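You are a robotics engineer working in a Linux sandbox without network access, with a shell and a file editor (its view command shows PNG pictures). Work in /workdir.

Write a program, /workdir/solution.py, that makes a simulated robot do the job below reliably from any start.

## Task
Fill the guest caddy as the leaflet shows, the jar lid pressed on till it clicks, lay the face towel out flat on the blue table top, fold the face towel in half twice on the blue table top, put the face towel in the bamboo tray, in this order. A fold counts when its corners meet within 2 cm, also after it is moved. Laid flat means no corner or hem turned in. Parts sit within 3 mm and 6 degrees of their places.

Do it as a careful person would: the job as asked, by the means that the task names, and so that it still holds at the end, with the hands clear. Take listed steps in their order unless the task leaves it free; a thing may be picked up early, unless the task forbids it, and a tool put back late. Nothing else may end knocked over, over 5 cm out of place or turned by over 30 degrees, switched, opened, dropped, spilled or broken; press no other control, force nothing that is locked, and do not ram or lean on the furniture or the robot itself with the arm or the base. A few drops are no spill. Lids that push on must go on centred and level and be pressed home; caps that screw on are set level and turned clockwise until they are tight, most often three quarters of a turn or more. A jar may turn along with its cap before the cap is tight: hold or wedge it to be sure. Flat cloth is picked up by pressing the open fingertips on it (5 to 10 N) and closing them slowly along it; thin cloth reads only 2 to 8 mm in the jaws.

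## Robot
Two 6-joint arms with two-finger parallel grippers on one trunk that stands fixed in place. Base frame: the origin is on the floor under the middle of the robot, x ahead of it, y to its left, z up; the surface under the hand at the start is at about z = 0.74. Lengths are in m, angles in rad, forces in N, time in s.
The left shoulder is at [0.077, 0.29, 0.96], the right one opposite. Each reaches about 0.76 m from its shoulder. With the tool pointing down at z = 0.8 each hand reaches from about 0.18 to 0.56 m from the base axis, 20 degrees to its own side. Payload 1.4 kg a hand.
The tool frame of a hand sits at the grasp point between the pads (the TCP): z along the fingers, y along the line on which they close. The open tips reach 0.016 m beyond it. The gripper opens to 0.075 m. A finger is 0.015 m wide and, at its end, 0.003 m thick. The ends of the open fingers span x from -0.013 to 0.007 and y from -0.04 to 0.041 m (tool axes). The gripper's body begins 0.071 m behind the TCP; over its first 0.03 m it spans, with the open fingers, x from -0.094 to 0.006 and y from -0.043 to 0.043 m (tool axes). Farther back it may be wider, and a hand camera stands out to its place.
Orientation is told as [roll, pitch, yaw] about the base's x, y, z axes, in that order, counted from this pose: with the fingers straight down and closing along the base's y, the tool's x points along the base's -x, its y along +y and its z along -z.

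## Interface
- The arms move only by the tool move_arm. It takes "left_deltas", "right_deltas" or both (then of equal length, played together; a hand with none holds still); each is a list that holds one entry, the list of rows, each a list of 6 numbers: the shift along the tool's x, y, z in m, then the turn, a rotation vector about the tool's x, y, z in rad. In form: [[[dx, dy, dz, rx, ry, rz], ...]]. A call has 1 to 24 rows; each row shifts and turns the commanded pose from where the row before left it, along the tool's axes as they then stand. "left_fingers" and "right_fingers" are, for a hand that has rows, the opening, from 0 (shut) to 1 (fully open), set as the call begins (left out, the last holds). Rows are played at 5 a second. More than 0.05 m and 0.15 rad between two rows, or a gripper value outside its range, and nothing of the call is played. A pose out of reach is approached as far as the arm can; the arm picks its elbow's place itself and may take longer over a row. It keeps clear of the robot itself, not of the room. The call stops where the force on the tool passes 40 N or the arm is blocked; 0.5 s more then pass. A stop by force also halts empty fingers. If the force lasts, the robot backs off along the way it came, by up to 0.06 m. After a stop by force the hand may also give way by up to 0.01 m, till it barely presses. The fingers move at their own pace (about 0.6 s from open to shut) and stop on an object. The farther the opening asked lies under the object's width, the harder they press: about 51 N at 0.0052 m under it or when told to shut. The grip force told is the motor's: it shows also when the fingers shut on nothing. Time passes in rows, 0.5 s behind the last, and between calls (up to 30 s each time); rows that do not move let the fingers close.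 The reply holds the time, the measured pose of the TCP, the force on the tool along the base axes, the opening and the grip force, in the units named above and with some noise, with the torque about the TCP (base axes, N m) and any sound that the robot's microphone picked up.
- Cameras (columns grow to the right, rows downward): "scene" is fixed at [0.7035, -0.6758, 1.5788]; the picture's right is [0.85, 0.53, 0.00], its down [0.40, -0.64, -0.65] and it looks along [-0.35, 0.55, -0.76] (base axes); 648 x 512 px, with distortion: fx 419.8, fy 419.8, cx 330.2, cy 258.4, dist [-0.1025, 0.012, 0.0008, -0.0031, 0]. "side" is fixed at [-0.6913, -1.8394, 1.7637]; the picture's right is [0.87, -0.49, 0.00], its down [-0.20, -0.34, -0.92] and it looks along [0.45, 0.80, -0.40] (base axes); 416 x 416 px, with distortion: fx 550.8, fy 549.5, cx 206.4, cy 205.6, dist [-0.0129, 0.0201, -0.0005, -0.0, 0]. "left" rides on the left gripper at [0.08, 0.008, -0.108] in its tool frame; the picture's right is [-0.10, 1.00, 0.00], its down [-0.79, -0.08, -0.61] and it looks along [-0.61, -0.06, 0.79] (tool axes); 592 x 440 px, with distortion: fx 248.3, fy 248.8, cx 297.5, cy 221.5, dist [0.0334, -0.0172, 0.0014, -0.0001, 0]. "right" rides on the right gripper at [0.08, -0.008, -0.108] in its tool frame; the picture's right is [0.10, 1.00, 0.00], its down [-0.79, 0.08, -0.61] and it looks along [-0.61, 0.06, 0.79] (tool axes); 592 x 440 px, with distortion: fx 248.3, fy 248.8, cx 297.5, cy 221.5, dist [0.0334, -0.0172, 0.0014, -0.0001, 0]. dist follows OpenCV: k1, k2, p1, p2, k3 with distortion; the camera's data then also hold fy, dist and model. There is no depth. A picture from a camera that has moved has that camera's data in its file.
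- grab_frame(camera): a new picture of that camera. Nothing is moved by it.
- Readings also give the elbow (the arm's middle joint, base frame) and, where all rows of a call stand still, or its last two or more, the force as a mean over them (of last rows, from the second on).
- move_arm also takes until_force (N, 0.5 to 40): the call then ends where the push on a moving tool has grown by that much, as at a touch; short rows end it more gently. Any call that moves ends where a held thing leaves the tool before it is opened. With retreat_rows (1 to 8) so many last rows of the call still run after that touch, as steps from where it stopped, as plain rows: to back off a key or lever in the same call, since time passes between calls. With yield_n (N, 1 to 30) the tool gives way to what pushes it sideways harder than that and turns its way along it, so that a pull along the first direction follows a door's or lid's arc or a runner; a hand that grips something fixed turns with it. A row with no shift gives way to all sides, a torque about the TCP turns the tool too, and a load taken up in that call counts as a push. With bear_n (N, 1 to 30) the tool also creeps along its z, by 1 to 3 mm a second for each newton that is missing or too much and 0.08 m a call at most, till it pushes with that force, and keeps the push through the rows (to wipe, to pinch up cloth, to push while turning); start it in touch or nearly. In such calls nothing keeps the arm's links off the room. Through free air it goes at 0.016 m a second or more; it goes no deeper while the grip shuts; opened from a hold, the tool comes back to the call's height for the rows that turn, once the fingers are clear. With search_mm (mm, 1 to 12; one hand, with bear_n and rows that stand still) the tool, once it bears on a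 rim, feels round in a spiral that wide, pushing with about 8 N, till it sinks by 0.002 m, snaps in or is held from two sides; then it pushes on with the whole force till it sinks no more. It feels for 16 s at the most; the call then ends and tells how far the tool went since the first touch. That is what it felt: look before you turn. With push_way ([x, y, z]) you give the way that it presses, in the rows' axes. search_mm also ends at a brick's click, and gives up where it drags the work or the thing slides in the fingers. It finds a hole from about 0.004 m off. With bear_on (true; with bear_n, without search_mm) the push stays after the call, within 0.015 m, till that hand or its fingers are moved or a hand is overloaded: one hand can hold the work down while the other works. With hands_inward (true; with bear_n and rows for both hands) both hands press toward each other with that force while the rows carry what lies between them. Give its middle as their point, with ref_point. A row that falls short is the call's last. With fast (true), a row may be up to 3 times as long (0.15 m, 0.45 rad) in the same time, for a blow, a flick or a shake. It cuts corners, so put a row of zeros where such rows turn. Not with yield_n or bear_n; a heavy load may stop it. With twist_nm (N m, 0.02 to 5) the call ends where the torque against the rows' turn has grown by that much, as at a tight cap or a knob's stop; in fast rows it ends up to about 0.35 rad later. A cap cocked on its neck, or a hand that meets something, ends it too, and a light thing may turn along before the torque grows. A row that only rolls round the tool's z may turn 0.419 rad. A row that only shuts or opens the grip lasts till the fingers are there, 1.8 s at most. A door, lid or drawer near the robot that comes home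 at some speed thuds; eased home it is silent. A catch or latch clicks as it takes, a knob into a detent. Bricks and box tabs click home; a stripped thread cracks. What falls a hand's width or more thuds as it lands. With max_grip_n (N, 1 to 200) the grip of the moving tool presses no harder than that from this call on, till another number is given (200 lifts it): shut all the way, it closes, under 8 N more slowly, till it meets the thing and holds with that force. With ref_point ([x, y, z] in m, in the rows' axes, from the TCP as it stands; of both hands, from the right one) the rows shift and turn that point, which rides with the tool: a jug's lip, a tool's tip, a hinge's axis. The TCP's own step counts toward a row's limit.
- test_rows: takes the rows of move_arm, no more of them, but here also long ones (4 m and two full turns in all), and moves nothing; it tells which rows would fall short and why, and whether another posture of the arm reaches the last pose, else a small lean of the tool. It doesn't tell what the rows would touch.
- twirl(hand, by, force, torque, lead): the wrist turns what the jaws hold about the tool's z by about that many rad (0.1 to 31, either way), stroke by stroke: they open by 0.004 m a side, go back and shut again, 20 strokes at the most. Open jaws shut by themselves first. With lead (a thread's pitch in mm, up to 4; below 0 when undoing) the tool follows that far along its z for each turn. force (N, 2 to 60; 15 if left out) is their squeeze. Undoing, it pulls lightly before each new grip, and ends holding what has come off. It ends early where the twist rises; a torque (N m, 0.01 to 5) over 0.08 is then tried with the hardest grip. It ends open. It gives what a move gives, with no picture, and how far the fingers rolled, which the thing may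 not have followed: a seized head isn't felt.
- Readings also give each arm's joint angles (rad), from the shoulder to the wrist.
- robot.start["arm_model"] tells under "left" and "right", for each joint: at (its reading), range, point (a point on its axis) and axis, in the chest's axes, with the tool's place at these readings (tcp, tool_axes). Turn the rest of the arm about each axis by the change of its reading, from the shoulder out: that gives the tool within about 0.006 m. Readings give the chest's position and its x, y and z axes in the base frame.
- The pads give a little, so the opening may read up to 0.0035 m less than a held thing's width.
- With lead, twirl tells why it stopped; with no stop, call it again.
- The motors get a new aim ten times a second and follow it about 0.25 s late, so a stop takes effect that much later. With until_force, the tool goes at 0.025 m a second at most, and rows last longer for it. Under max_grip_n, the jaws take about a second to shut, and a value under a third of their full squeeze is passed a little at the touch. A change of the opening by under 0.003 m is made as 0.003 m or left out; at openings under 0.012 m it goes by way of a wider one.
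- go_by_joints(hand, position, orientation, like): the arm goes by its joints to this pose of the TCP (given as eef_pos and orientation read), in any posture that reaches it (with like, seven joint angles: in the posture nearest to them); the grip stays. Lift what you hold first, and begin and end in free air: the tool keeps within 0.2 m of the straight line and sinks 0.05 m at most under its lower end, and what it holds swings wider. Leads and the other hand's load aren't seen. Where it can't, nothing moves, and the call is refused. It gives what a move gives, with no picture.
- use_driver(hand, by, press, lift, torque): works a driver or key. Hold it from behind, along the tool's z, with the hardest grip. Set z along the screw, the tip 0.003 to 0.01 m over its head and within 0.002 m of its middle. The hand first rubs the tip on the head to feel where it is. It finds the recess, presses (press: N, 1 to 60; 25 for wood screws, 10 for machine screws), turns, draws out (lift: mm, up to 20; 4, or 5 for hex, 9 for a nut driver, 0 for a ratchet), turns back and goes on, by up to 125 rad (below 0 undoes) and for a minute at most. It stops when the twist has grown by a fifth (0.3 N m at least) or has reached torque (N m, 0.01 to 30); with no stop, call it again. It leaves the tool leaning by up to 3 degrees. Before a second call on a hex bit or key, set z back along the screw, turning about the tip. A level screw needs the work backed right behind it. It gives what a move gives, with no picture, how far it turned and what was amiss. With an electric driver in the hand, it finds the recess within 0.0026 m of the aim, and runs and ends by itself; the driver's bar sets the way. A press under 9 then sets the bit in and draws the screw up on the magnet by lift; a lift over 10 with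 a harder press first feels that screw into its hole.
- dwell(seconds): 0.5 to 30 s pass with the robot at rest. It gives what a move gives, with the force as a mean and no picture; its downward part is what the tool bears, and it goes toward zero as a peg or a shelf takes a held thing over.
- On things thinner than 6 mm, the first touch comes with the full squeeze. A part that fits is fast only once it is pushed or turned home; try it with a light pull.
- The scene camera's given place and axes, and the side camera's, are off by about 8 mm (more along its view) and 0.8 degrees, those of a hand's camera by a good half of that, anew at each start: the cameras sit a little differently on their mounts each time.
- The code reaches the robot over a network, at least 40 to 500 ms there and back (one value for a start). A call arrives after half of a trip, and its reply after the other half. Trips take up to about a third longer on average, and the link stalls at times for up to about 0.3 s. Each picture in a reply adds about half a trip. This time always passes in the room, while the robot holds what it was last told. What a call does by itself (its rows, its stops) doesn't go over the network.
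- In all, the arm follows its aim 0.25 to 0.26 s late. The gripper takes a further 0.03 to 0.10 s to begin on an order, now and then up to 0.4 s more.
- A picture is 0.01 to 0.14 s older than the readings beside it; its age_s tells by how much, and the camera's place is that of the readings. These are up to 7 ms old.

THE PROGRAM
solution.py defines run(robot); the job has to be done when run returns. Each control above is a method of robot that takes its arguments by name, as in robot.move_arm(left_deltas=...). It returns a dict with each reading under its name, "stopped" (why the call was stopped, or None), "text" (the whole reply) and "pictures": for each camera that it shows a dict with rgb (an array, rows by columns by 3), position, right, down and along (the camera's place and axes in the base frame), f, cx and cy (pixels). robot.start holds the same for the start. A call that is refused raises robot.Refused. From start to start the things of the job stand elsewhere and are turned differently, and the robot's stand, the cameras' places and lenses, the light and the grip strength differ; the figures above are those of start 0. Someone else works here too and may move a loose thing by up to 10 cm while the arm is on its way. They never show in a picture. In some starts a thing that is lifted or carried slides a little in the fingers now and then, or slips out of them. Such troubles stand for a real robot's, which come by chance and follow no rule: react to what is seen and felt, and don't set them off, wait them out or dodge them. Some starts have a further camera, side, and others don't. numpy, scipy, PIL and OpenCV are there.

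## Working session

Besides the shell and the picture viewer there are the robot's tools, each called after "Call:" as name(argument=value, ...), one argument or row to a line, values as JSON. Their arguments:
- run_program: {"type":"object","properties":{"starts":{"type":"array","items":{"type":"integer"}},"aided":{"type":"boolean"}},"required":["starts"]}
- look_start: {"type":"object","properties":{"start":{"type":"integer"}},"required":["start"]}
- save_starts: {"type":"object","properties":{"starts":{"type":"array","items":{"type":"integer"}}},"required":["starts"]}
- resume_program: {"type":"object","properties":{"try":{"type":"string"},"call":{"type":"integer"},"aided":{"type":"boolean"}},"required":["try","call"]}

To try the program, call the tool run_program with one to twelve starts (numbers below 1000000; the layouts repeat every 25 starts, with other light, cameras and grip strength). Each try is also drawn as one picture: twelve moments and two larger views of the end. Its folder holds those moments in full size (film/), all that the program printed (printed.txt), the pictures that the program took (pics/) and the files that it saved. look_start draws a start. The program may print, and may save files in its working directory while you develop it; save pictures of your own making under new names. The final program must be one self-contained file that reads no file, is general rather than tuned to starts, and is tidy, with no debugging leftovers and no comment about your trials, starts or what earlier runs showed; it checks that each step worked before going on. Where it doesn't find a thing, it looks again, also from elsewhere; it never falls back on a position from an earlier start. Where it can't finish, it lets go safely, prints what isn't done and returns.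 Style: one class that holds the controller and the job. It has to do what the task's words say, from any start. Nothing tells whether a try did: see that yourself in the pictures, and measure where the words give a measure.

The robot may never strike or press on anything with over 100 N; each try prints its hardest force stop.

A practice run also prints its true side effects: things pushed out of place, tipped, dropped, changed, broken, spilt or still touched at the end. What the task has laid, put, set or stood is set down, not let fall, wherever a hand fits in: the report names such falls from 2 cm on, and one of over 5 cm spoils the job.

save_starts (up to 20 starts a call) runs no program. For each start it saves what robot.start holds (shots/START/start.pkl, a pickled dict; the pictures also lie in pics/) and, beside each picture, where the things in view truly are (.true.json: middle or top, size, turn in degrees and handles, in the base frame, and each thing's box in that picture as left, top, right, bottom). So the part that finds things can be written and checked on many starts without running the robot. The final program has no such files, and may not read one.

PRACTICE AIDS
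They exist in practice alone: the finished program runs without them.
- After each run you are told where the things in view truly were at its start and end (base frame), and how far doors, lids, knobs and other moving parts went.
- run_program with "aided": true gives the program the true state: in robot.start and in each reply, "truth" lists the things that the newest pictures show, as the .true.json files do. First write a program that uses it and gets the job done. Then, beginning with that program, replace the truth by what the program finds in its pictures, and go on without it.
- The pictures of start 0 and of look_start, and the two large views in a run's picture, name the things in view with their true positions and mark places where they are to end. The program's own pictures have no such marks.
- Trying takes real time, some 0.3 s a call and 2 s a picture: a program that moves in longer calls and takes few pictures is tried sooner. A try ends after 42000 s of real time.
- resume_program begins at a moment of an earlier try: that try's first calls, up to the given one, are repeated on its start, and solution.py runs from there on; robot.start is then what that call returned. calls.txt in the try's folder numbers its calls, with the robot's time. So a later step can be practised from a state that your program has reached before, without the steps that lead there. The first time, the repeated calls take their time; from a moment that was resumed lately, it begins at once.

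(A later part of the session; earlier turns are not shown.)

Call:
run_program(
  starts=[440,451,456,465,476,481,490,501,444,447,453,457],
  aided=true,
)

```text
start 440: the program ran to its end; ended at 935 s after 482 calls; force stops 0; side effects: none; picture: runs/075_start440/film.png
truly, at the start (base frame, m): tooth mug middle [0.229, 0.432, 0.782], turned -3.0 degrees; balm jar middle [0.325, 0.409, 0.767], turned -77.0 degrees; soap dish middle [0.297, 0.264, 0.753], turned -113.0 degrees; lotion bottle middle [0.22, 0.306, 0.784], turned -90.0 degrees; guest soap middle [0.224, 0.524, 0.751], turned -160.0 degrees; jar lid middle [0.39, 0.57, 0.747], turned -75.0 degrees; face towel middle [0.419, 0.001, 0.76], its own corners [[0.451, 0.113, 0.743], [0.476, -0.032, 0.743], [0.484, -0.084, 0.749], [0.282, 0.04, 0.748]], 35% lying open; blue table top top [0.53, 0.03, 0.74], turned -90.0 degrees; bamboo tray top [0.355, -0.32, 0.745], turned -90.0 degrees; guest caddy middle [0.43, 0.34, 0.751], turned -90.0 degrees; bamboo tray middle [0.355, -0.32, 0.751], turned -90.0 degrees; leaflet middle [0.688, 0.348, 0.873], turned -107.0 degrees
truly, at the end (base frame, m): tooth mug middle [0.229, 0.432, 0.782], turned -3.0 degrees; balm jar middle [0.325, 0.409, 0.767], turned -77.0 degrees; soap dish middle [0.297, 0.264, 0.753], turned -113.0 degrees; lotion bottle middle [0.22, 0.306, 0.784], turned -90.0 degrees; guest soap middle [0.224, 0.524, 0.751], turned -160.0 degrees; jar lid middle [0.39, 0.57, 0.747], turned -75.0 degrees; face towel middle [0.391, -0.192, 0.763], its own corners [[0.449, -0.271, 0.757], [0.423, -0.297, 0.75], [0.365, -0.297, 0.748], [0.422, -0.205, 0.79]], 32% lying open; blue table top top [0.53, 0.03, 0.74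], turned -90.0 degrees; bamboo tray top [0.355, -0.32, 0.745], turned -90.0 degrees; guest caddy middle [0.43, 0.34, 0.751], turned -90.0 degrees; bamboo tray middle [0.355, -0.32, 0.751], turned -90.0 degrees; leaflet middle [0.688, 0.348, 0.873], turned -107.0 degrees
Towel: stopped in row 2 (right hand): the arm was blocked (hand on something outside); the commanded pose is now the measured one
Towel: stopped in row 14 (right hand): the held thing left the tool; the commanded pose is now the measured one
                                            ^^^^^^^^^^^^^^^^^^^^^^^^^^
SystemError: limit

start 451: the program ran to its end; ended at 943 s after 511 calls; force stops 0; side effects: none; picture: runs/075_start451/film.png
truly, at the start (base frame, m): tooth mug middle [0.414, 0.314, 0.782], turned -97.0 degrees; balm jar middle [0.301, 0.327, 0.767], turned -106.0 degrees; soap dish middle [0.385, 0.088, 0.753], turned -152.0 degrees; lotion bottle middle [0.445, 0.168, 0.784], turned -90.0 degrees; guest soap middle [0.39, 0.394, 0.751], turned -112.0 degrees; jar lid middle [0.341, 0.194, 0.747], turned -49.0 degrees; face towel middle [0.511, -0.2, 0.762], its own corners [[0.58, -0.107, 0.743], [0.553, -0.245, 0.743], [0.546, -0.296, 0.744], [0.394, -0.121, 0.749]], 31% lying open; blue table top top [0.63, -0.12, 0.74], turned -90.0 degrees; bamboo tray top [0.455, -0.47, 0.745], turned -90.0 degrees; guest caddy middle [0.53, 0.19, 0.751], turned -90.0 degrees; bamboo tray middle [0.455, -0.47, 0.751], turned -90.0 degrees
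truly, at the end (base frame, m): tooth mug middle [0.414, 0.314, 0.782], turned -97.0 degrees; balm jar middle [0.301, 0.327, 0.767], turned -106.0 degrees; soap dish middle [0.385, 0.088, 0.753], turned -152.0 degrees; lotion bottle middle [0.445, 0.168, 0.784], turned -90.0 degrees; guest soap middle [0.39, 0.394, 0.751], turned -112.0 degrees; jar lid middle [0.341, 0.194, 0.747], turned -49.0 degrees; face towel middle [0.382, -0.136, 0.747], its own corners [[0.303, -0.291, 0.743], [0.525, -0.236, 0.743], [0.441, 0.046, 0.746], [0.425, -0.056, 0.752]], 66% lying open; blue table top top [0.63, -0.12, 0.74], turned -90.0 degrees; bamboo tray top [0.455, -0.47, 0.745], turned -90.0 degrees; bamboo tray middle [0.455, -0.47, 0.751], turned -90.0 degrees; guest caddy middle [0.53, 0.19, 0.751], turned -90.0 degrees
Towel: stopped in row 18 (left hand): the held thing left the tool; the commanded pose is now the measured one
Towel: the towel is not where it was seen
Towel: missed the towel
                                            ^^^^^^^^^^^^^^^^^^^^^^^^^^
SystemError: limit

start 456: the program ran to its end; ended at 903 s after 458 calls; force stops 0; side effects: none; picture: runs/075_start456/film.png
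truly, at the start (base frame, m): tooth mug middle [0.426, 0.554, 0.782], turned 162.0 degrees; balm jar middle [0.328, 0.45, 0.767], turned 18.0 degrees; soap dish middle [0.294, 0.345, 0.753], turned 9.0 degrees; lotion bottle middle [0.255, 0.212, 0.784], turned -48.0 degrees; guest soap middle [0.258, 0.562, 0.751], turned 3.0 degrees; jar lid middle [0.385, 0.342, 0.747], turned -173.0 degrees; face towel middle [0.525, -0.006, 0.761], its own corners [[0.555, 0.11, 0.743], [0.57, -0.038, 0.743], [0.578, -0.097, 0.748], [0.406, 0.057, 0.749]], 33% lying open; blue table top top [0.58, 0.03, 0.74], turned -90.0 degrees; bamboo tray top [0.405, -0.32, 0.745], turned -90.0 degrees; guest caddy middle [0.48, 0.34, 0.751], turned -90.0 degrees; bamboo tray middle [0.405, -0.32, 0.751], turned -90.0 degrees; leaflet middle [0.671, 0.308, 0.873], turned -93.0 degrees
truly, at the end (base frame, m): tooth mug middle [0.426, 0.554, 0.782], turned 162.0 degrees; balm jar middle [0.328, 0.45, 0.767], turned 18.0 degrees; soap dish middle [0.294, 0.345, 0.753], turned 9.0 degrees; lotion bottle middle [0.255, 0.212, 0.784], turned -48.0 degrees; guest soap middle [0.258, 0.562, 0.751], turned 3.0 degrees; jar lid middle [0.385, 0.342, 0.747], turned -173.0 degrees; face towel middle [0.373, -0.027, 0.743], its own corners [[0.522, -0.172, 0.743], [0.496, 0.108, 0.743], [0.222, 0.116, 0.743], [0.229, -0.175, 0.752]], 100% lying open; blue table top top [0.58, 0.03, 0.74], turned -90.0 degrees; bamboo tray top [0.405, -0.32, 0.745], turned -90.0 degrees; bamboo tray middle [0.405, -0.32, 0.751], turned -90.0 degrees; guest caddy middle [0.48, 0.34, 0.751], turned -90.0 degrees
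                                            ^^^^^^^^^^^^^^^^^^^^^^^^^^
SystemError: limit

start 465: the program ran to its end; ended at 824 s after 388 calls; force stops 0; side effects: none; picture: runs/075_start465/film.png
truly, at the start (base frame, m): tooth mug middle [0.229, 0.432, 0.782], turned -3.0 degrees; balm jar middle [0.325, 0.409, 0.767], turned -77.0 degrees; soap dish middle [0.297, 0.264, 0.753], turned -113.0 degrees; lotion bottle middle [0.22, 0.306, 0.784], turned -90.0 degrees; guest soap middle [0.224, 0.524, 0.751], turned -160.0 degrees; jar lid middle [0.39, 0.57, 0.747], turned -75.0 degrees; face towel middle [0.419, 0.001, 0.76], its own corners [[0.451, 0.113, 0.743], [0.476, -0.032, 0.743], [0.484, -0.084, 0.749], [0.282, 0.04, 0.748]], 35% lying open; blue table top top [0.53, 0.03, 0.74], turned -90.0 degrees; bamboo tray top [0.355, -0.32, 0.745], turned -90.0 degrees; guest caddy middle [0.43, 0.34, 0.751], turned -90.0 degrees; bamboo tray middle [0.355, -0.32, 0.751], turned -90.0 degrees; leaflet middle [0.688, 0.348, 0.873], turned -107.0 degrees
truly, at the end (base frame, m): tooth mug middle [0.229, 0.432, 0.782], turned -3.0 degrees; balm jar middle [0.325, 0.409, 0.767], turned -77.0 degrees; soap dish middle [0.297, 0.264, 0.753], turned -113.0 degrees; lotion bottle middle [0.22, 0.306, 0.784], turned -90.0 degrees; guest soap middle [0.224, 0.524, 0.751], turned -160.0 degrees; jar lid middle [0.39, 0.57, 0.747], turned -75.0 degrees; face towel middle [0.354, -0.324, 0.758], its own corners [[0.292, -0.395, 0.748], [0.301, -0.395, 0.769], [0.277, -0.39, 0.751], [0.293, -0.396, 0.754]], 26% lying open; blue table top top [0.53, 0.03, 0.74], turned -90.0 degrees; bamboo tray top [0.355, -0.32, 0.745], turned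 -90.0 degrees; bamboo tray middle [0.355, -0.32, 0.751], turned -90.0 degrees; guest caddy middle [0.43, 0.34, 0.751], turned -90.0 degrees; leaflet middle [0.688, 0.348, 0.873], turned -107.0 degrees
Towel: missed the towel
Towel: missed a layer of the towel

start 476: the program ran to its end; ended at 940 s after 400 calls; force stops 0; side effects: none; picture: runs/075_start476/film.png
truly, at the start (base frame, m): tooth mug middle [0.414, 0.314, 0.782], turned -97.0 degrees; balm jar middle [0.3, 0.327, 0.767], turned -106.0 degrees; soap dish middle [0.385, 0.088, 0.753], turned -152.0 degrees; lotion bottle middle [0.445, 0.168, 0.784], turned -90.0 degrees; guest soap middle [0.39, 0.394, 0.751], turned -112.0 degrees; jar lid middle [0.341, 0.194, 0.747], turned -49.0 degrees; face towel middle [0.512, -0.199, 0.762], its own corners [[0.58, -0.107, 0.743], [0.553, -0.245, 0.743], [0.546, -0.296, 0.744], [0.394, -0.121, 0.749]], 31% lying open; blue table top top [0.63, -0.12, 0.74], turned -90.0 degrees; bamboo tray top [0.455, -0.47, 0.745], turned -90.0 degrees; bamboo tray middle [0.455, -0.47, 0.751], turned -90.0 degrees; guest caddy middle [0.53, 0.19, 0.751], turned -90.0 degrees
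truly, at the end (base frame, m): tooth mug middle [0.414, 0.314, 0.782], turned -97.0 degrees; balm jar middle [0.3, 0.327, 0.767], turned -106.0 degrees; soap dish middle [0.385, 0.088, 0.753], turned -152.0 degrees; lotion bottle middle [0.445, 0.168, 0.784], turned -90.0 degrees; guest soap middle [0.39, 0.394, 0.751], turned -112.0 degrees; jar lid middle [0.341, 0.194, 0.747], turned -49.0 degrees; face towel middle [0.39, -0.154, 0.745], its own corners [[0.544, -0.028, 0.744], [0.499, -0.322, 0.743], [0.312, -0.283, 0.765], [0.305, -0.006, 0.763]], 83% lying open; blue table top top [0.63, -0.12, 0.74], turned -90.0 degrees; bamboo tray top [0.455, -0.47, 0.745], turned -90.0 degrees; bamboo tray middle [0.455, -0.47, 0.751], turned -90.0 degrees; guest caddy middle [0.53, 0.19, 0.751], turned -90.0 degrees
                                            ^^^^^^^^^^^^^^^^^^^^^^^^^^
SystemError: limit

start 481: the program ran to its end; ended at 991 s after 474 calls; force stops 0; side effects: none; picture: runs/075_start481/film.png
truly, at the start (base frame, m): tooth mug middle [0.426, 0.554, 0.782], turned 162.0 degrees; balm jar middle [0.328, 0.45, 0.767], turned 18.0 degrees; soap dish middle [0.294, 0.345, 0.753], turned 9.0 degrees; lotion bottle middle [0.255, 0.212, 0.784], turned -48.0 degrees; guest soap middle [0.258, 0.562, 0.751], turned 3.0 degrees; jar lid middle [0.385, 0.342, 0.747], turned -173.0 degrees; face towel middle [0.525, -0.006, 0.761], its own corners [[0.555, 0.11, 0.743], [0.57, -0.038, 0.743], [0.578, -0.097, 0.748], [0.406, 0.057, 0.749]], 33% lying open; blue table top top [0.58, 0.03, 0.74], turned -90.0 degrees; bamboo tray top [0.405, -0.32, 0.745], turned -90.0 degrees; guest caddy middle [0.48, 0.34, 0.751], turned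 -90.0 degrees; bamboo tray middle [0.405, -0.32, 0.751], turned -90.0 degrees; leaflet middle [0.671, 0.308, 0.873], turned -93.0 degrees
truly, at the end (base frame, m): tooth mug middle [0.426, 0.554, 0.782], turned 162.0 degrees; balm jar middle [0.328, 0.45, 0.767], turned 18.0 degrees; soap dish middle [0.294, 0.345, 0.753], turned 9.0 degrees; lotion bottle middle [0.255, 0.212, 0.784], turned -48.0 degrees; guest soap middle [0.258, 0.562, 0.751], turned 3.0 degrees; jar lid middle [0.385, 0.342, 0.747], turned -173.0 degrees; face towel middle [0.396, -0.313, 0.759], its own corners [[0.326, -0.384, 0.772], [0.33, -0.371, 0.757], [0.345, -0.365, 0.748], [0.34, -0.386, 0.787]], 26% lying open; blue table top top [0.58, 0.03, 0.74], turned -90.0 degrees; bamboo tray top [0.405, -0.32, 0.745], turned -90.0 degrees; bamboo tray middle [0.405, -0.32, 0.751], turned -90.0 degrees; guest caddy middle [0.48, 0.34, 0.751], turned -90.0 degrees; leaflet middle [0.671, 0.308, 0.873], turned -93.0 degrees
Towel: the towel is not where it was seen
Towel: the towel is not where it was seen

start 490: the program ran to its end; ended at 1036 s after 459 calls; force stops 0; side effects: none; picture: runs/075_start490/film.png
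truly, at the start (base frame, m): tooth mug middle [0.229, 0.433, 0.782], turned -3.0 degrees; balm jar middle [0.325, 0.409, 0.767], turned -77.0 degrees; soap dish middle [0.297, 0.264, 0.753], turned -113.0 degrees; lotion bottle middle [0.22, 0.306, 0.784], turned -90.0 degrees; guest soap middle [0.224, 0.524, 0.751], turned -160.0 degrees; jar lid middle [0.389, 0.57, 0.747], turned -75.0 degrees; face towel middle [0.419, 0.001, 0.76], its own corners [[0.451, 0.113, 0.743], [0.476, -0.032, 0.743], [0.484, -0.084, 0.749], [0.282, 0.04, 0.748]], 35% lying open; blue table top top [0.53, 0.03, 0.74], turned -90.0 degrees; bamboo tray top [0.355, -0.32, 0.745], turned -90.0 degrees; guest caddy middle [0.43, 0.34, 0.751], turned -90.0 degrees; bamboo tray middle [0.355, -0.32, 0.751], turned -90.0 degrees; leaflet middle [0.688, 0.349, 0.873], turned -107.0 degrees
truly, at the end (base frame, m): tooth mug middle [0.229, 0.433, 0.782], turned -3.0 degrees; balm jar middle [0.325, 0.409, 0.767], turned -77.0 degrees; soap dish middle [0.297, 0.264, 0.753], turned -113.0 degrees; lotion bottle middle [0.22, 0.306, 0.784], turned -90.0 degrees; guest soap middle [0.224, 0.524, 0.751], turned -160.0 degrees; jar lid middle [0.389, 0.57, 0.747], turned -75.0 degrees; face towel middle [0.354, -0.326, 0.758], its own corners [[0.281, -0.397, 0.753], [0.289, -0.393, 0.771], [0.297, -0.395, 0.748], [0.283, -0.391, 0.748]], 26% lying open; blue table top top [0.53, 0.03, 0.74], turned -90.0 degrees; bamboo tray top [0.355, -0.32, 0.745], turned -90.0 degrees; bamboo tray middle [0.355, -0.32, 0.751], turned -90.0 degrees; guest caddy middle [0.43, 0.34, 0.751], turned -90.0 degrees; leaflet middle [0.688, 0.349, 0.873], turned -107.0 degrees
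                                            ^^^^^^^^^^^^^^^^^^^^^^^^^^
SystemError: limit

start 501: the program ran to its end; ended at 951 s after 459 calls; force stops 0; side effects: none; picture: runs/075_start501/film.png
truly, at the start (base frame, m): tooth mug middle [0.414, 0.314, 0.782], turned -97.0 degrees; balm jar middle [0.301, 0.327, 0.767], turned -106.0 degrees; soap dish middle [0.385, 0.088, 0.753], turned -152.0 degrees; lotion bottle middle [0.445, 0.168, 0.784], turned -90.0 degrees; guest soap middle [0.39, 0.394, 0.751], turned -112.0 degrees; jar lid middle [0.341, 0.194, 0.747], turned -49.0 degrees; face towel middle [0.511, -0.2, 0.762], its own corners [[0.58, -0.107, 0.743], [0.553, -0.245, 0.743], [0.546, -0.296, 0.744], [0.394, -0.121, 0.749]], 31% lying open; blue table top top [0.63, -0.12, 0.74], turned -90.0 degrees; bamboo tray top [0.455, -0.47, 0.745], turned -90.0 degrees; guest caddy middle [0.53, 0.19, 0.751], turned -90.0 degrees; bamboo tray middle [0.455, -0.47, 0.751], turned -90.0 degrees
truly, at the end (base frame, m): tooth mug middle [0.414, 0.314, 0.782], turned -97.0 degrees; balm jar middle [0.301, 0.327, 0.767], turned -106.0 degrees; soap dish middle [0.385, 0.088, 0.753], turned -152.0 degrees; lotion bottle middle [0.445, 0.168, 0.784], turned -90.0 degrees; guest soap middle [0.39, 0.394, 0.751], turned -112.0 degrees; jar lid middle [0.341, 0.194, 0.747], turned -49.0 degrees; face towel middle [0.454, -0.473, 0.759], its own corners [[0.384, -0.542, 0.77], [0.404, -0.545, 0.748], [0.386, -0.535, 0.748], [0.378, -0.528, 0.748]], 28% lying open; blue table top top [0.63, -0.12, 0.74], turned -90.0 degrees; bamboo tray top [0.455, -0.47, 0.745], turned -90.0 degrees; bamboo tray middle [0.455, -0.47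, 0.751], turned -90.0 degrees; guest caddy middle [0.53, 0.19, 0.751], turned -90.0 degrees

start 444: the program ran to its end; ended at 934 s after 414 calls; force stops 0; side effects: gs towel on the floor; picture: runs/075_start444/film.png
truly, at the start (base frame, m): tooth mug middle [0.393, 0.108, 0.782], turned -100.0 degrees; balm jar middle [0.497, -0.1, 0.767], turned -79.0 degrees; soap dish middle [0.46, 0.018, 0.753], turned -122.0 degrees; lotion bottle middle [0.432, -0.077, 0.784], turned 73.0 degrees; guest soap middle [0.36, 0.19, 0.751], turned 4.0 degrees; jar lid middle [0.371, 0.323, 0.747], turned 70.0 degrees; face towel middle [0.562, -0.273, 0.76], its own corners [[0.584, -0.156, 0.743], [0.615, -0.299, 0.743], [0.629, -0.349, 0.747], [0.421, -0.234, 0.747]], 34% lying open; blue table top top [0.68, -0.17, 0.74], turned -90.0 degrees; bamboo tray top [0.505, -0.52, 0.745], turned -90.0 degrees; bamboo tray middle [0.505, -0.52, 0.751], turned -90.0 degrees
truly, at the end (base frame, m): tooth mug middle [0.579, 0.235, 0.79], turned -110.0 degrees; balm jar middle [0.58, 0.174, 0.775], turned -72.0 degrees; soap dish middle [0.579, 0.11, 0.761], turned -90.0 degrees; lotion bottle middle [0.579, 0.047, 0.792], turned 82.0 degrees; guest soap middle [0.582, 0.109, 0.775], turned 92.0 degrees; jar lid middle [0.58, 0.174, 0.802], turned 65.0 degrees; face towel middle [0.384, -0.191, 0.01], its own corners [[0.397, 0.011, 0.005], [0.401, -0.232, 0.006], [0.37, -0.386, 0.012], [0.301, -0.115, 0.005]], 59% lying open; blue table top top [0.68, -0.17, 0.74], turned -90.0 degrees; bamboo tray top [0.505, -0.52, 0.745], turned -90.0 degrees; bamboo tray middle [0.505, -0.52, 0.751], turned -90.0 degrees; guest caddy middle [0.58,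 0.14, 0.751], turned -90.0 degrees
Towel: missed a layer of the towel
Towel: cannot find the towel
Towel: cannot find the towel
Towel: cannot find the towel
Towel: cannot find the towel
Towel: cannot find the towel
                                            ^^^^^^^^^^^^^^^^^^^^^^^^^^
SystemError: limit

start 447: the program ran to its end; ended at 944 s after 521 calls; force stops 0; side effects: none; picture: runs/075_start447/film.png
truly, at the start (base frame, m): tooth mug middle [0.509, 0.397, 0.782], turned -149.0 degrees; balm jar middle [0.465, 0.228, 0.767], turned -82.0 degrees; soap dish middle [0.382, 0.166, 0.753], turned -118.0 degrees; lotion bottle middle [0.409, -0.054, 0.784], turned -62.0 degrees; guest soap middle [0.451, 0.303, 0.751], turned -56.0 degrees; jar lid middle [0.359, 0.295, 0.747], turned 161.0 degrees; face towel middle [0.512, -0.163, 0.761], its own corners [[0.564, -0.047, 0.743], [0.557, -0.204, 0.743], [0.56, -0.257, 0.744], [0.383, -0.108, 0.749]], 33% lying open; blue table top top [0.68, -0.12, 0.74], turned -90.0 degrees; bamboo tray top [0.505, -0.47, 0.745], turned -90.0 degrees
truly, at the end (base frame, m): tooth mug middle [0.58, 0.284, 0.79], turned 173.0 degrees; balm jar middle [0.58, 0.224, 0.775], turned -84.0 degrees; soap dish middle [0.58, 0.159, 0.761], turned -90.0 degrees; lotion bottle middle [0.58, 0.097, 0.792], turned -49.0 degrees; guest soap middle [0.581, 0.158, 0.775], turned -90.0 degrees; jar lid middle [0.58, 0.224, 0.802], turned 154.0 degrees; face towel middle [0.435, -0.153, 0.744], its own corners [[0.335, -0.277, 0.754], [0.373, 0.004, 0.767], [0.598, -0.033, 0.746], [0.542, -0.321, 0.744]], 88% lying open; blue table top top [0.68, -0.12, 0.74], turned -90.0 degrees; bamboo tray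 top [0.505, -0.47, 0.745], turned -90.0 degrees; bamboo tray middle [0.505, -0.47, 0.751], turned -90.0 degrees; guest caddy middle [0.58, 0.19, 0.751], turned -90.0 degrees; leaflet middle [0.79, 0.092, 0.873], turned -93.0 degrees
Towel: missed the towel
Towel: stopped in row 6 (right hand): the held thing left the tool; the commanded pose is now the measured one
                                            ^^^^^^^^^^^^^^^^^^^^^^^^^^
SystemError: limit

start 453: the program ran to its end; ended at 948 s after 465 calls; force stops 0; side effects: none; picture: runs/075_start453/film.png
truly, at the start (base frame, m): tooth mug middle [0.283, 0.421, 0.782], turned 94.0 degrees; balm jar middle [0.324, 0.348, 0.767], turned 14.0 degrees; soap dish middle [0.31, 0.159, 0.753], turned -7.0 degrees; lotion bottle middle [0.242, 0.086, 0.784], turned -118.0 degrees; guest soap middle [0.23, 0.29, 0.751], turned 10.0 degrees; jar lid middle [0.292, 0.515, 0.747], turned 51.0 degrees; face towel middle [0.388, 0.011, 0.76], its own corners [[0.429, 0.119, 0.743], [0.445, -0.023, 0.743], [0.453, -0.076, 0.749], [0.249, 0.05, 0.748]], 35% lying open; blue table top top [0.53, 0.03, 0.74], turned -90.0 degrees; bamboo tray top [0.355, -0.32, 0.745], turned -90.0 degrees; guest caddy middle [0.43, 0.34, 0.751], turned -90.0 degrees; leaflet middle [0.617, 0.28, 0.873], turned -95.0 degrees; bamboo tray middle [0.355, -0.32, 0.751], turned -90.0 degrees
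truly, at the end (base frame, m): tooth mug middle [0.43, 0.433, 0.79], turned 131.0 degrees; balm jar middle [0.43, 0.374, 0.775], turned 3.0 degrees; soap dish middle [0.429, 0.31, 0.761], turned -90.0 degrees; lotion bottle middle [0.429, 0.246, 0.792], turned -100.0 degrees; guest soap middle [0.43, 0.307, 0.775], turned 92.0 degrees; jar lid middle [0.43, 0.374, 0.802], turned 31.0 degrees; face towel middle [0.301, 0.016, 0.75], its own corners [[0.448, -0.09, 0.743], [0.21, -0.132, 0.771], [0.303, 0.12, 0.757], [0.38, 0.132, 0.747]], 60% lying open; blue table top top [0.53, 0.03, 0.74], turned -90.0 degrees; bamboo tray top [0.355, -0.32, 0.745], turned -90.0 degrees; bamboo tray middle [0.355, -0.32, 0.751], turned -90.0 degrees; guest caddy middle [0.43, 0.34, 0.751], turned -90.0 degrees; leaflet middle [0.617, 0.28, 0.873], turned -95.0 degrees
Towel: the towel is not where it was seen
Towel: the towel is not where it was seen
                                            ^^^^^^^^^^^^^^^^^^^^^^^^^^
SystemError: limit

start 457: the program ran to its end; ended at 941 s after 508 calls; force stops 0; side effects: none; picture: runs/075_start457/film.png
truly, at the start (base frame, m): tooth mug middle [0.402, 0.377, 0.782], turned 29.0 degrees; balm jar middle [0.385, 0.21, 0.767], turned -111.0 degrees; soap dish middle [0.301, 0.107, 0.753], turned -19.0 degrees; lotion bottle middle [0.39, 0.053, 0.784], turned 155.0 degrees; guest soap middle [0.266, 0.241, 0.751], turned -28.0 degrees; jar lid middle [0.286, 0.332, 0.747], turned 150.0 degrees; face towel middle [0.444, -0.266, 0.759], its own corners [[0.523, -0.179, 0.743], [0.472, -0.318, 0.743], [0.454, -0.372, 0.747], [0.342, -0.162, 0.749]], 35% lying open; blue table top top [0.58, -0.17,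 0.74], turned -90.0 degrees; bamboo tray top [0.405, -0.52, 0.745], turned -90.0 degrees; guest caddy middle [0.48, 0.14, 0.751], turned -90.0 degrees; bamboo tray middle [0.405, -0.52, 0.751], turned -90.0 degrees; leaflet middle [0.744, 0.088, 0.873], turned -78.0 degrees
truly, at the end (base frame, m): tooth mug middle [0.479, 0.234, 0.79], turned -15.0 degrees; balm jar middle [0.48, 0.174, 0.775], turned -135.0 degrees; soap dish middle [0.48, 0.109, 0.761], turned -90.0 degrees; lotion bottle middle [0.48, 0.046, 0.792], turned 150.0 degrees; guest soap middle [0.48, 0.109, 0.775], turned -90.0 degrees; jar lid middle [0.48, 0.174, 0.802], turned -177.0 degrees; face towel middle [0.356, -0.145, 0.75], its own corners [[0.484, 0.006, 0.743], [0.279, -0.061, 0.766], [0.285, -0.346, 0.744], [0.331, -0.07, 0.748]], 48% lying open; blue table top top [0.58, -0.17, 0.74], turned -90.0 degrees; bamboo tray top [0.405, -0.52, 0.745], turned -90.0 degrees; bamboo tray middle [0.405, -0.52, 0.751], turned -90.0 degrees; guest caddy middle [0.48, 0.14, 0.751], turned -90.0 degrees
Towel: left hand out of reach, approached as far as the arm can
                                            ^^^^^^^^^^^^^^^^^^^^^^^^^^
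SystemError: limit
```

```bash
cd /workdir/dev; ./seq.sh 075 | sed 's/down@[0-9]*([0-9.]*) tug/tug/g'; cat > g4.py <<'E'
# cycles: variants and offsets (f ahead, o inward) after f1, f2 and in the tray
import re,glob,ast,sys,numpy as np
N=np.linalg.norm; ROWS=[]
def I(v): return np.round(v).astype(int).tolist()
for d in sorted(sum((glob.glob('/workdir/runs/%s_start*'%r) for r in sys.argv[1:]),[])):
    s=d.split('start')[-1]; c=None; r=None
    for l in open(d+'/log.txt'):
        m=re.match(r'\[(\d+) \d+\] (\S+) (\[\[.*?\]\]) open (\S+) .*wide (\d+) \[(.*?)\] (.*)',l)
        if 'VARIANT slant' in l or ('STEP f1' in l and (r is None or 'o' in r)):
            r=dict(s=s,call=l[1:l.index(' ')],slant=l.split()[-1] if 'VARIANT' in l else '-'); ROWS.append(r)
        if 'STEP f1' in l:
            k=np.argsort(np.arctan2(*(c-c.mean(0))[:,1::-1].T)); o=np.roll(k,-np.argmin(c[k,:2]@[1,-1])); c0=c[o,:2]; r['o']=o[[1,2,3,0]]
            u0=c0[0]-c0[1]+c0[3]-c0[2]; u0/=N(u0); r['skew']=((c0[2]+c0[3]-c0[0]-c0[1])/2)@u0
        if r is None: 
            if m: c=np.array(ast.literal_eval(m[3]),float)
            continue
        for v in ('short','roll'):
            if 'VARIANT '+v in l: r[v]=l.split()[-1]
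        if '] GAP' in l: w=l.split(); r['g'+w[3]]=int(w[-3])
        if not m: continue
        c=np.array(ast.literal_eval(m[3]),float)
        if 'o' not in r: continue
        E=c[r['o']]
        if m[2]=='f1.p1':
            r['j1']=m[6].replace(' ',''); tips=np.array(ast.literal_eval(m[7]))[:,:2]; a0=np.array([u0[1],-u0[0]])
            if len(tips)==2: r['off']=I([(tips[0]-(c0[0]+c0[3])/2)@a0,(tips[1]-(c0[1]+c0[2])/2)@a0])
        if m[2]=='f1.end' and 'j1' in r:
            u=(E[2]+E[3]-E[0]-E[1])[:2]; u/=N(u); A=np.array([[u[1],-u[0]],u]); r['R']=I((E[1]-E[0])[:2]@A.T); r['L']=I((E[2]-E[3])[:2]@A.T)
        if m[2]=='f2.s1': r['j2']=m[6].split()[-1]
        if m[2]=='tray.s1': r['j4']=m[6].split()[-1]
        if m[2]=='f2.end': r['f2']=(int(m[5]),I(((E[1:]-E[0])[:,:2]@A.T).T),I(E[:,2]-740))
        if m[2]=='tray.end': r['tr']=(int(m[5]),I(((E[1:]-E[0])[:,:2]@np.array([[0,-1],[1,0]]).T).T),I(E[:,2]-745))
if __name__=='__main__':
  for r in sorted(ROWS,key=lambda r:r['slant']):
    g=lambda k:str(r.get(k,'')).replace(' ','')
    print('%s@%-3s %s sk%3d off%-7s j%-7s R%-9s L%-9s'%(r['s'],r['call'],r['slant'],r.get('skew',0),g('off'),g('j1'),g('R'),g('L')),*(['|',g('short')[3:],'j'+g('j2'),g('f2'),'g'+g('gtable')] if 'f2' in r else []),*(['|',g('roll'),'j'+g('j4'),g('tr'),'g'+g('gtray')] if 'tr' in r else []))
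E
python g4.py 075
```

```text
440: lay@38(0.98) ! lay@68(0.98) down@71(0.98) f1@102(5,2,2,5) f2@122(w22) tray@151(w171) tug@173(0.34) lay@200(0.7) lay@227(1.0) f1@255(4,4,1,1) f2@275(w199) tug@297(0.31) lay@322(0.7) lay@347(0.99) lay@376(0.99) f1@405(5,5,4,4) f2@425(w23) tray@457(w29) ! tug@479(0.32) down@482(0.32) 
444: tug@189(0.8) lay@213(1.0) f1@239(2,7,7,2) ! f2@255(w281) down@258(0.5) tug@281(0.36) lay@309(0.58) down@330(0.59) down@351(0.59) down@372(0.59) down@393(0.59) down@414(0.59) 
447: lay@170(1.0) f1@206(4,12,12,4) f2@224(w27) ! tug@267(0.27) down@270(0.27) lay@304(0.38) ! lay@352(0.48) down@356(0.37) lay@394(0.76) lay@420(0.87) lay@444(0.88) lay@469(0.93) lay@496(1.0) lay@521(0.88) 
451: lay@45(0.58) lay@72(0.98) lay@107(1.0) f1@132(19,15,15,19) tug@154(0.44) lay@178(0.83) lay@206(0.94) lay@231(0.89) ! lay@261(0.14) down@265(0.28) ! tug@277(0.28) down@280(0.28) tug@303(0.24) tug@329(0.44) lay@357(0.89) lay@389(0.99) ! f1@411(283,283,252,252) down@414(0.94) lay@440(1.0) f1@464(37,37,25,25) tug@488(0.39) lay@511(0.66) 
453: lay@162(0.46) ! tug@175(0.46) down@178(0.46) tug@202(0.39) tug@224(0.44) lay@250(0.46) lay@273(0.79) lay@300(1.0) f1@325(17,17,20,20) f2@347(w25) tray@374(w44) tug@396(0.34) ! lay@410(0.34) down@413(0.34) tug@441(0.4) lay@465(0.6) 
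456: lay@44(0.97) lay@78(1.0) f1@105(5,50,50,5) f2@125(w49) tug@147(0.47) lay@172(0.57) lay@201(0.99) f1@229(25,21,21,25) f2@248(w30) tug@278(0.45) lay@303(0.55) lay@329(1.0) f1@356(1,23,23,1) f2@376(w41) tug@398(0.59) lay@423(0.99) lay@458(1.0) 
457: lay@161(1.0) lay@184(1.0) f1@206(3,2,2,3) f2@228(w15) tray@257(w29) tug@278(0.25) tug@302(0.29) ! lay@345(0.15) down@349(0.3) lay@393(0.62) lay@428(0.93) lay@454(0.82) tug@480(0.46) lay@508(0.48) 
465: lay@39(0.98) lay@66(0.99) ! f1@86(245,260,260,245) down@89(0.9) lay@113(1.0) f1@140(7,5,5,7) f2@160(w21) tray@188(w34) tug@209(0.26) tug@232(0.29) tug@256(0.42) lay@284(1.0) f1@315(6,4,4,6) ! f2@329(w286) down@332(0.5) f2@354(w27) tray@380(w25) END(w25) 
476: lay@38(0.51) lay@67(0.8) lay@92(1.0) lay@118(0.89) lay@150(1.0) f1@179(11,11,10,10) f2@199(w27) tug@220(0.35) lay@241(1.0) lay@265(0.99) lay@291(0.99) lay@315(0.9) lay@345(1.0) lay@373(0.97) lay@400(0.83) 
481: tug@34(0.5) lay@64(0.98) f1@90(17,15,15,17) tug@113(0.37) lay@139(0.5) lay@174(0.98) lay@203(1.0) f1@230(21,17,17,21) tug@254(0.39) lay@279(0.59) ! lay@293(0.59) down@296(0.59) ! lay@310(0.59) down@313(0.59) tug@339(0.44) lay@363(0.66) lay@393(0.99) f1@420(9,7,7,9) f2@440(w20) tray@466(w27) END(w27) 
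490: lay@41(0.96) f1@66(7,4,4,7) f2@85(w16) tray@116(w17) END(w17) tug@140(0.35) lay@170(0.65) lay@197(0.99) f1@223(17,15,15,17) f2@247(w28) tray@282(w26) tug@304(0.27) tug@327(0.45) lay@355(0.7) lay@385(0.98) f1@412(10,10,10,10) f2@432(w16) tray@459(w16) 
501: tug@34(0.7) lay@55(1.0) f1@83(4,10,10,4) f2@103(w59) tug@126(0.53) lay@150(0.84) tug@174(0.58) lay@196(0.57) lay@227(1.0) lay@252(1.0) f1@279(13,10,10,13) f2@297(w27) tug@318(0.39) lay@340(0.64) lay@369(1.0) f1@397(23,15,15,23) f2@420(w20) tray@451(w31) END(w31) 
440@84  0.2 sk 13 off[2,0]   j4.6,3.4 R[2,2]     L[5,-1]    | 19 j4.2 (22,[[2,12,3],[2,-8,12]],[3,8,12,23]) g26 | 0.7 j9.9 (171,[[-25,-8,-19],[-167,-171,-151]],[15,3,8,22]) g
440@237 0.2 sk 13 off[0,3]   j3.8,4.2 R[0,-1]    L[1,-4]    | 19 j4.6 (199,[[5,17,35],[15,-1,196]],[3,8,4,3]) g
451@448 0.2 sk  0 off[-1,6]  j3.8,2.4 R[-31,-22] L[1,-25]  
456@339 0.2 sk -5 off[4,-4]  j4.1,3.8 R[23,1]    L[-1,0]    | 13 j4.6 (41,[[23,15,10],[2,-19,22]],[3,3,19,20]) g34
457@191 0.2 sk  0 off[5,0]   j3.9,3.6 R[-2,0]    L[-2,2]    | 13 j4.3 (15,[[-3,-9,-1],[1,-5,8]],[3,9,17,25]) g16 | 0.5 j11.7 (29,[[7,1,14],[6,-22,-8]],[3,8,19,35]) g
465@76  0.2 sk -2 off        j        R          L         
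465@298 0.2 sk -5 off[5,-1]  j3.4,4.0 R[-1,-6]   L[-4,-2]   | 13 j3.8 (27,[[2,-9,-8],[4,-20,6]],[4,9,9,25]) g27 | 0.5 j15.4 (25,[[1,-5,0],[1,-15,9]],[3,9,6,24]) g26
490@207 0.2 sk  9 off[4,2]   j3.5,3.8 R[-9,-14]  L[-2,-15]  | 13 j4.2 (28,[[-8,-11,-18],[-13,-26,-8]],[4,7,7,42]) g23 | 0.7 j11.0 (26,[[9,9,13],[-14,-24,-10]],[3,3,4,18]) g
440@389 0.3 sk -7 off[2,3]   j3.8,4.6 R[4,-2]    L[0,-4]    | 13 j4.9 (23,[[7,18,17],[-2,-5,16]],[3,10,17,29]) g21 | 0.7 j11.4 (29,[[0,15,28],[-13,-17,-5]],[7,5,7,26]) g
447@181 0.3 sk 10 off[7,0]   j3.6,3.6 R[11,5]    L[-1,4]    | 19 j4.1 (27,[[11,-7,5],[4,-8,16]],[3,5,29,20]) g
451@397 0.3 sk -2 off        j        R          L         
456@88  0.3 sk -5 off[0,-8]  j4.1,3.5 R[43,-26]  L[2,-5]    | 13 j6.5 (49,[[43,37,30],[-23,-27,-5]],[2,3,16,27]) g22
456@213 0.3 sk -9 off[1,-7]  j3.8,3.8 R[25,-4]   L[-18,-10] | 13 j3.8 (30,[[24,13,27],[-5,-9,13]],[3,8,13,14]) g
481@75  0.3 sk -5 off[0,-2]  j2.7,3.5 R[9,-12]   L[15,-8]  
481@404 0.3 sk -3 off[4,-4]  j3.5,3.5 R[7,-1]    L[5,-8]    | 19 j4.5 (20,[[6,18,12],[-2,3,16]],[3,9,22,27]) g21 | 0.7 j14.3 (27,[[6,19,21],[-15,-19,-5]],[3,12,27,42]) g20
490@51  0.3 sk 16 off[-3,4]  j3.8,3.2 R[1,-4]    L[2,-7]    | 13 j4.0 (16,[[2,5,3],[-1,-4,12]],[3,9,15,27]) g17 | 0.5 j13.8 (17,[[-1,2,6],[-6,-10,7]],[3,8,13,26]) g23
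501@263 0.3 sk  1 off[4,-4]  j3.7,3.7 R[13,-1]   L[-8,-6]   | 19 j4.6 (27,[[12,12,21],[-1,0,17]],[3,9,15,18]) g
501@380 0.3 sk -8 off[6,-5]  j3.7,3.9 R[-6,-14]  L[-19,-13] | 13 j4.5 (20,[[-7,-11,-3],[-12,-17,-2]],[3,7,12,32]) g14 | 0.5 j11.2 (31,[[-10,-17,-3],[-18,-26,-20]],[3,3,3,25]) g4
444@223 0.4 sk  1 off[2,2]   j3.6,4.1 R[6,-3]    L[0,-2]    | 19 j (281,[[6,-6,-7],[-3,278,275]],[3,7,9,3]) g
451@117 0.4 sk  4 off[3,-4]  j2.7,3.0 R[-6,-14]  L[11,-16] 
453@307 0.4 sk -1 off[0,-2]  j2.7,3.0 R[19,-6]   L[13,-11]  | 13 j4.6 (25,[[19,20,3],[-7,-12,5]],[3,3,17,33]) g20 | 0.7 j10.6 (44,[[16,23,20],[-33,-38,-30]],[9,3,7,34]) g4
465@123 0.4 sk  3 off[1,3]   j4.0,3.6 R[-3,-4]   L[-2,-7]   | 13 j4.2 (21,[[-3,3,1],[-3,-20,-3]],[3,7,10,23]) g24 | 0.5 j9.7 (34,[[-9,6,12],[6,-25,-19]],[3,7,3,29]) g14
476@160 0.4 sk -4 off[5,2]   j3.6,4.1 R[10,-5]   L[-9,-5]   | 13 j5.6 (27,[[10,9,19],[-4,-25,-4]],[3,9,22,19]) g
481@214 0.4 sk -6 off[2,-5]  j2.7,2.7 R[-8,-15]  L[12,-18] 
490@395 0.4 sk 16 off[-1,0]  j4.6,4.2 R[-4,-9]   L[3,-9]    | 13 j3.8 (16,[[-2,3,-4],[-8,-10,4]],[3,8,13,26]) g18 | 0.7 j12.2 (16,[[-4,2,-2],[-14,-16,-8]],[3,3,8,26]) g
501@66  0.4 sk -2 off[2,-1]  j3.5,3.5 R[9,-4]    L[3,-3]    | 19 j4.8 (59,[[9,-12,11],[-3,-41,13]],[3,7,3,14]) g
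```

```bash
cd /workdir/dev; for r in 049 050 051 052 053 054; do echo -n "$r: "; ./seq.sh $r | grep -oE "f1@[0-9]+\([0-9,]+\)" | sed -E 's/f1@[0-9]+\(([0-9]+),([0-9]+),([0-9]+),([0-9]+)\)/\1 \2 \3 \4/' | awk '{m=0;n=999;for(i=1;i<=4;i++){if($i>m)m=$i;if($i<n)n=$i}; printf "%d/%d ",n,m}'; echo; done; sed -n '/def fold_once/,/def fold_again/p' src_050/70_towel.py | head -50
```

```text
049: 6/11 
050: 
051: 
052: 271/286 284/287 276/279 227/255 3/7 12/14 283/290 274/292 281/295 281/295 281/295 281/295 281/295 281/295 281/295 281/295 281/295 281/295 281/295 285/293 285/293 285/293 285/293 285/293 285/293 285/293 285/293 285/293 285/293 247/279 248/278 251/277 252/254 9/11 
053: 39/41 25/43 14/16 286/295 286/295 286/295 288/294 288/294 288/294 289/296 289/296 289/296 9/13 4/6 7/10 28/50 28/46 29/46 11/33 244/276 251/271 5/9 4/9 5/17 11/30 23/41 4/8 16/49 251/278 5/6 5/9 275/286 8/29 1/7 12/14 7/16 
054: 11/14 8/9 11/25 3/9 21/26 10/20 8/11 6/11 7/9 7/9 18/26 2/4 16/25 16/18 7/14 5/8 6/9 5/7 7/9 10/13 240/290 4/16 4/8 5/10 4/6 6/7 
    def fold_once(self, flat, square, opening=0.036, aside=0.015):
        """Both hands lift the towel by the middles of its sides and lay it down doubled, its
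        crease towards the robot.  Gives the corners where it is to be expected."""
        corners, spots = corners_of(flat), {}
        away = unit(flat[2:].sum(0) - flat[:2].sum(0))
        for hand, ends in zip(HANDS, ([0, 3], [1, 2])):
            inward = -SIDE[hand] * turned_left(away)
            spots[hand] = self.spot(hand, [corners[i] for i in ends],
                                    at(flat[ends].mean(0) + 0.025 * inward, CLOTH), heading(inward),
                                    pitches=(0.3, 0.45, 0.6, 0.7))
        if not all(spots.values()):
            raise Trouble("no way to take the towel's sides")
        self.pinch(spots, square_corner, 1, opening)
        self.check_ridge(spots, away)
        span = norm(self.tip("left") - self.tip("right"))
        crease, ahead = self.crease_place(square)
        left = turned_left(ahead)

        def along(*stations):
            return {hand: [at(crease + (SIDE[hand] * span / 2 + share * aside) * left + far * ahead,
                              TABLE + height) for far, share, height in stations] for hand in HANDS}

        def leaning(roll):
            return {hand: np.array([heading(ahead) - SIDE[hand] * np.pi / 2, spot.attitude[1],
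                                    SIDE[hand] * roll]) for hand, spot in spots.items()}

        lines = swung([self.tip(hand) for hand in HANDS],
                      [line[0] for line in along((0.18, 1.0, 0.0)).values()], (0.0, 0.0, 0.3, 0.65, 1.0))
        self.carry({hand: [*map(at, line, TABLE + np.array([0.06, 0.15, 0.165, 0.165, 0.165]))]
                    for hand, line in zip(HANDS, lines)}, leaning(0.2), 0.015, rest=6)
        self.carry(along((0.17, 1.0, 0.138), (0.118, 1.0, 0.1)), leaning(0.55), 0.012)
        self.carry(along((0.058, 1.0, 0.045), (0.03, 0.7, 0.024), (0.005, 0.0, 0.016)), leaning(0.7), 0.012)
        self.let_slip({hand: -0.025 * ahead + SIDE[hand] * 0.012 * left for hand in HANDS})
        return crease + TOWEL / 2 * np.array([left, -left, ahead - left, ahead + left])

    def check_ridge(self, spots, away):
        """Sees that each hand has drawn in one even ridge, and no pleat beside it."""
        for hand, spot in spots.items():
            view = self.look(hand)
            near, far = (square_corner(view, Record(xy=corner.xy + drawn * away, inward=corner.inward))
                         for corner, drawn in zip(spot.corners, (0.02, -0.02)))
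            drawn = (spot.corners[1].xy - spot.corners[0].xy - far + near) @ away
            self.ridge(hand, drawn)

    def ridge(self, hand, drawn):
        if not 0.025 < drawn < 0.052 or self.reading[hand + "_opening"] > 0.0065:
            raise Trouble("the towel is pleated between the fingers")

    def fold_again(self, half, square, opening=0.036, roll=0.33, depth=0.03, far=0.06, inside=0.009,
```

```bash
cd /workdir/dev; cat > g5.py <<'E'
# tray carry, phase by phase: corners relative to the tip
import re,glob,ast,sys,numpy as np
N=np.linalg.norm
def I(v): return str(np.round(v).astype(int).tolist()).replace(' ','')
for d in sorted(sum((glob.glob('/workdir/runs/%s_start*'%r) for r in sys.argv[1:]),[])):
    s=d.split('start')[-1]; c=None; o=None
    for l in open(d+'/log.txt'):
        m=re.match(r'\[(\d+) \d+\] (\S+) (\[\[.*?\]\]) open (\S+) .*wide (\d+) \[(.*?)\] (.*)',l)
        if 'STEP f1' in l:
            k=np.argsort(np.arctan2(*(c-c.mean(0))[:,1::-1].T)); o=np.roll(k,-np.argmin(c[k,:2]@[1,-1]))[[1,2,3,0]]
        if 'VARIANT roll' in l: roll=l.split()[-1]
        if 'STEP tray' in l: print(s,l[:10],roll); E=c[o]; print('   before  f',I(E[1:,0]-E[0,0]),'o',I(E[1:,1]-E[0,1]))
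        if 'BITE' in l and m is None and 'tray' in last: print('  ',l[10:].strip())
        if not m: continue
        c=np.array(ast.literal_eval(m[3]),float); last=m[2]
        if m[2].startswith('tray'):
            E=c[o]; t=np.array(ast.literal_eval(m[7]))
            if m[2]=='tray.s1' or m[2]=='tray.c5':
                D=E-t[-1] if len(t) else E*0
                if m[2]=='tray.c5': D=D@np.array([[0,1,0],[-1,0,0],[0,0,1]])
                print('   %-7s f'%m[2][5:],I(D[:,0]),'o',I(D[:,1]),'z',I(D[:,2]),'flap',I(N(D[:,1:],axis=1)),'j',m[6].split()[-1])
            if m[2]=='tray.end': print('   end     f',I(E[0,1]-E[1:,1]),'o',I(E[1:,0]-E[0,0]),'z',I(E[:,2]-745))
E
python g5.py 075; grep -c "tray.c" ../runs/075_start490/log.txt
```

```text
440 [128 230]  0.7
   before  f [1,14,-1] o [2,-4,12]
   s1      f [51,45,61,40] o [-24,-17,-7,0] z [-13,5,15,29] flap [27,18,17,29] j 9.9
   BITE [49, 58] pitch 0.15
   end     f [-25,-8,-19] o [-167,-171,-151] z [15,3,8,22]
440 [434 861]  0.7
   before  f [7,19,12] o [0,1,20]
   s1      f [24,34,46,44] o [-2,-5,-13,-5] z [2,6,19,41] flap [3,8,23,41] j 11.4
   BITE [49, 59] pitch 0.15
   end     f [0,15,28] o [-13,-17,-5] z [7,5,7,26]
453 [353 694]  0.7
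   before  f [20,23,1] o [-1,-6,6]
   s1      f [31,52,57,44] o [-10,-4,-6,-8] z [1,1,12,40] flap [10,4,13,41] j 10.6
   BITE [50, 62] pitch 0.0
   end     f [16,23,20] o [-33,-38,-30] z [9,3,7,34]
457 [237 424]  0.5
   before  f [-3,-9,-1] o [1,-5,8]
   s1      f [28,41,42,34] o [-30,-14,-18,-31] z [1,0,17,49] flap [30,14,25,58] j 11.7
   BITE [49, 67] pitch 0.0
   end     f [7,1,14] o [6,-22,-8] z [3,8,19,35]
465 [166 361]  0.5
   before  f [-2,8,2] o [-4,-19,-3]
   s1      f [39,36,47,46] o [-22,-2,-7,-15] z [-5,1,8,44] flap [23,2,11,46] j 9.7
   BITE [46, 64] pitch 0.0
   end     f [-9,6,12] o [6,-25,-19] z [3,7,3,29]
465 [360 774]  0.5
   before  f [1,-3,-9] o [4,-22,4]
   s1      f [59,61,51,47] o [-15,-14,-19,-12] z [1,15,3,43] flap [15,21,19,45] j 15.4
   BITE [49, 65] pitch 0.0
   end     f [1,-5,0] o [1,-15,9] z [3,9,6,24]
481 [446 949]  0.7
   before  f [6,16,7] o [0,8,19]
   s1      f [35,43,54,46] o [-3,-11,-13,-6] z [0,7,27,42] flap [3,13,30,42] j 14.3
   BITE [47, 61] pitch 0.0
   end     f [6,19,21] o [-15,-19,-5] z [3,12,27,42]
490 [96 208] S 0.5
   before  f [2,6,0] o [0,-3,12]
   s1      f [49,50,54,48] o [-3,-11,-11,-9] z [1,11,19,48] flap [3,16,22,49] j 13.8
   BITE [47, 62] pitch 0.0
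   end     f [-1,2,6] o [-6,-10,7] z [3,8,13,26]
490 [258 577]  0.7
   before  f [-4,-4,-15] o [-15,-28,-12]
   s1      f [64,62,63,66] o [-9,-23,-29,-13] z [4,6,10,47] flap [10,24,31,49] j 11.0
   BITE [50, 65] pitch 0.0
   end     f [9,9,13] o [-14,-24,-10] z [3,3,4,18]
490 [438 993]  0.7
   before  f [0,6,-5] o [-8,-9,3]
   s1      f [47,50,58,52] o [-18,-10,-9,-8] z [-5,6,14,47] flap [19,12,17,48] j 12.2
   BITE [49, 63] pitch 0.0
   end     f [-4,2,-2] o [-14,-16,-8] z [3,3,8,26]
501 [429 897]  0.5
   before  f [-6,-10,-3] o [-12,-17,-2]
   s1      f [45,50,46,45] o [-30,-14,-18,-24] z [-7,5,11,48] flap [31,15,21,54] j 11.2
   BITE [50, 61] pitch 0.0
   end     f [-10,-17,-3] o [-18,-26,-20] z [3,3,3,25]
9
```

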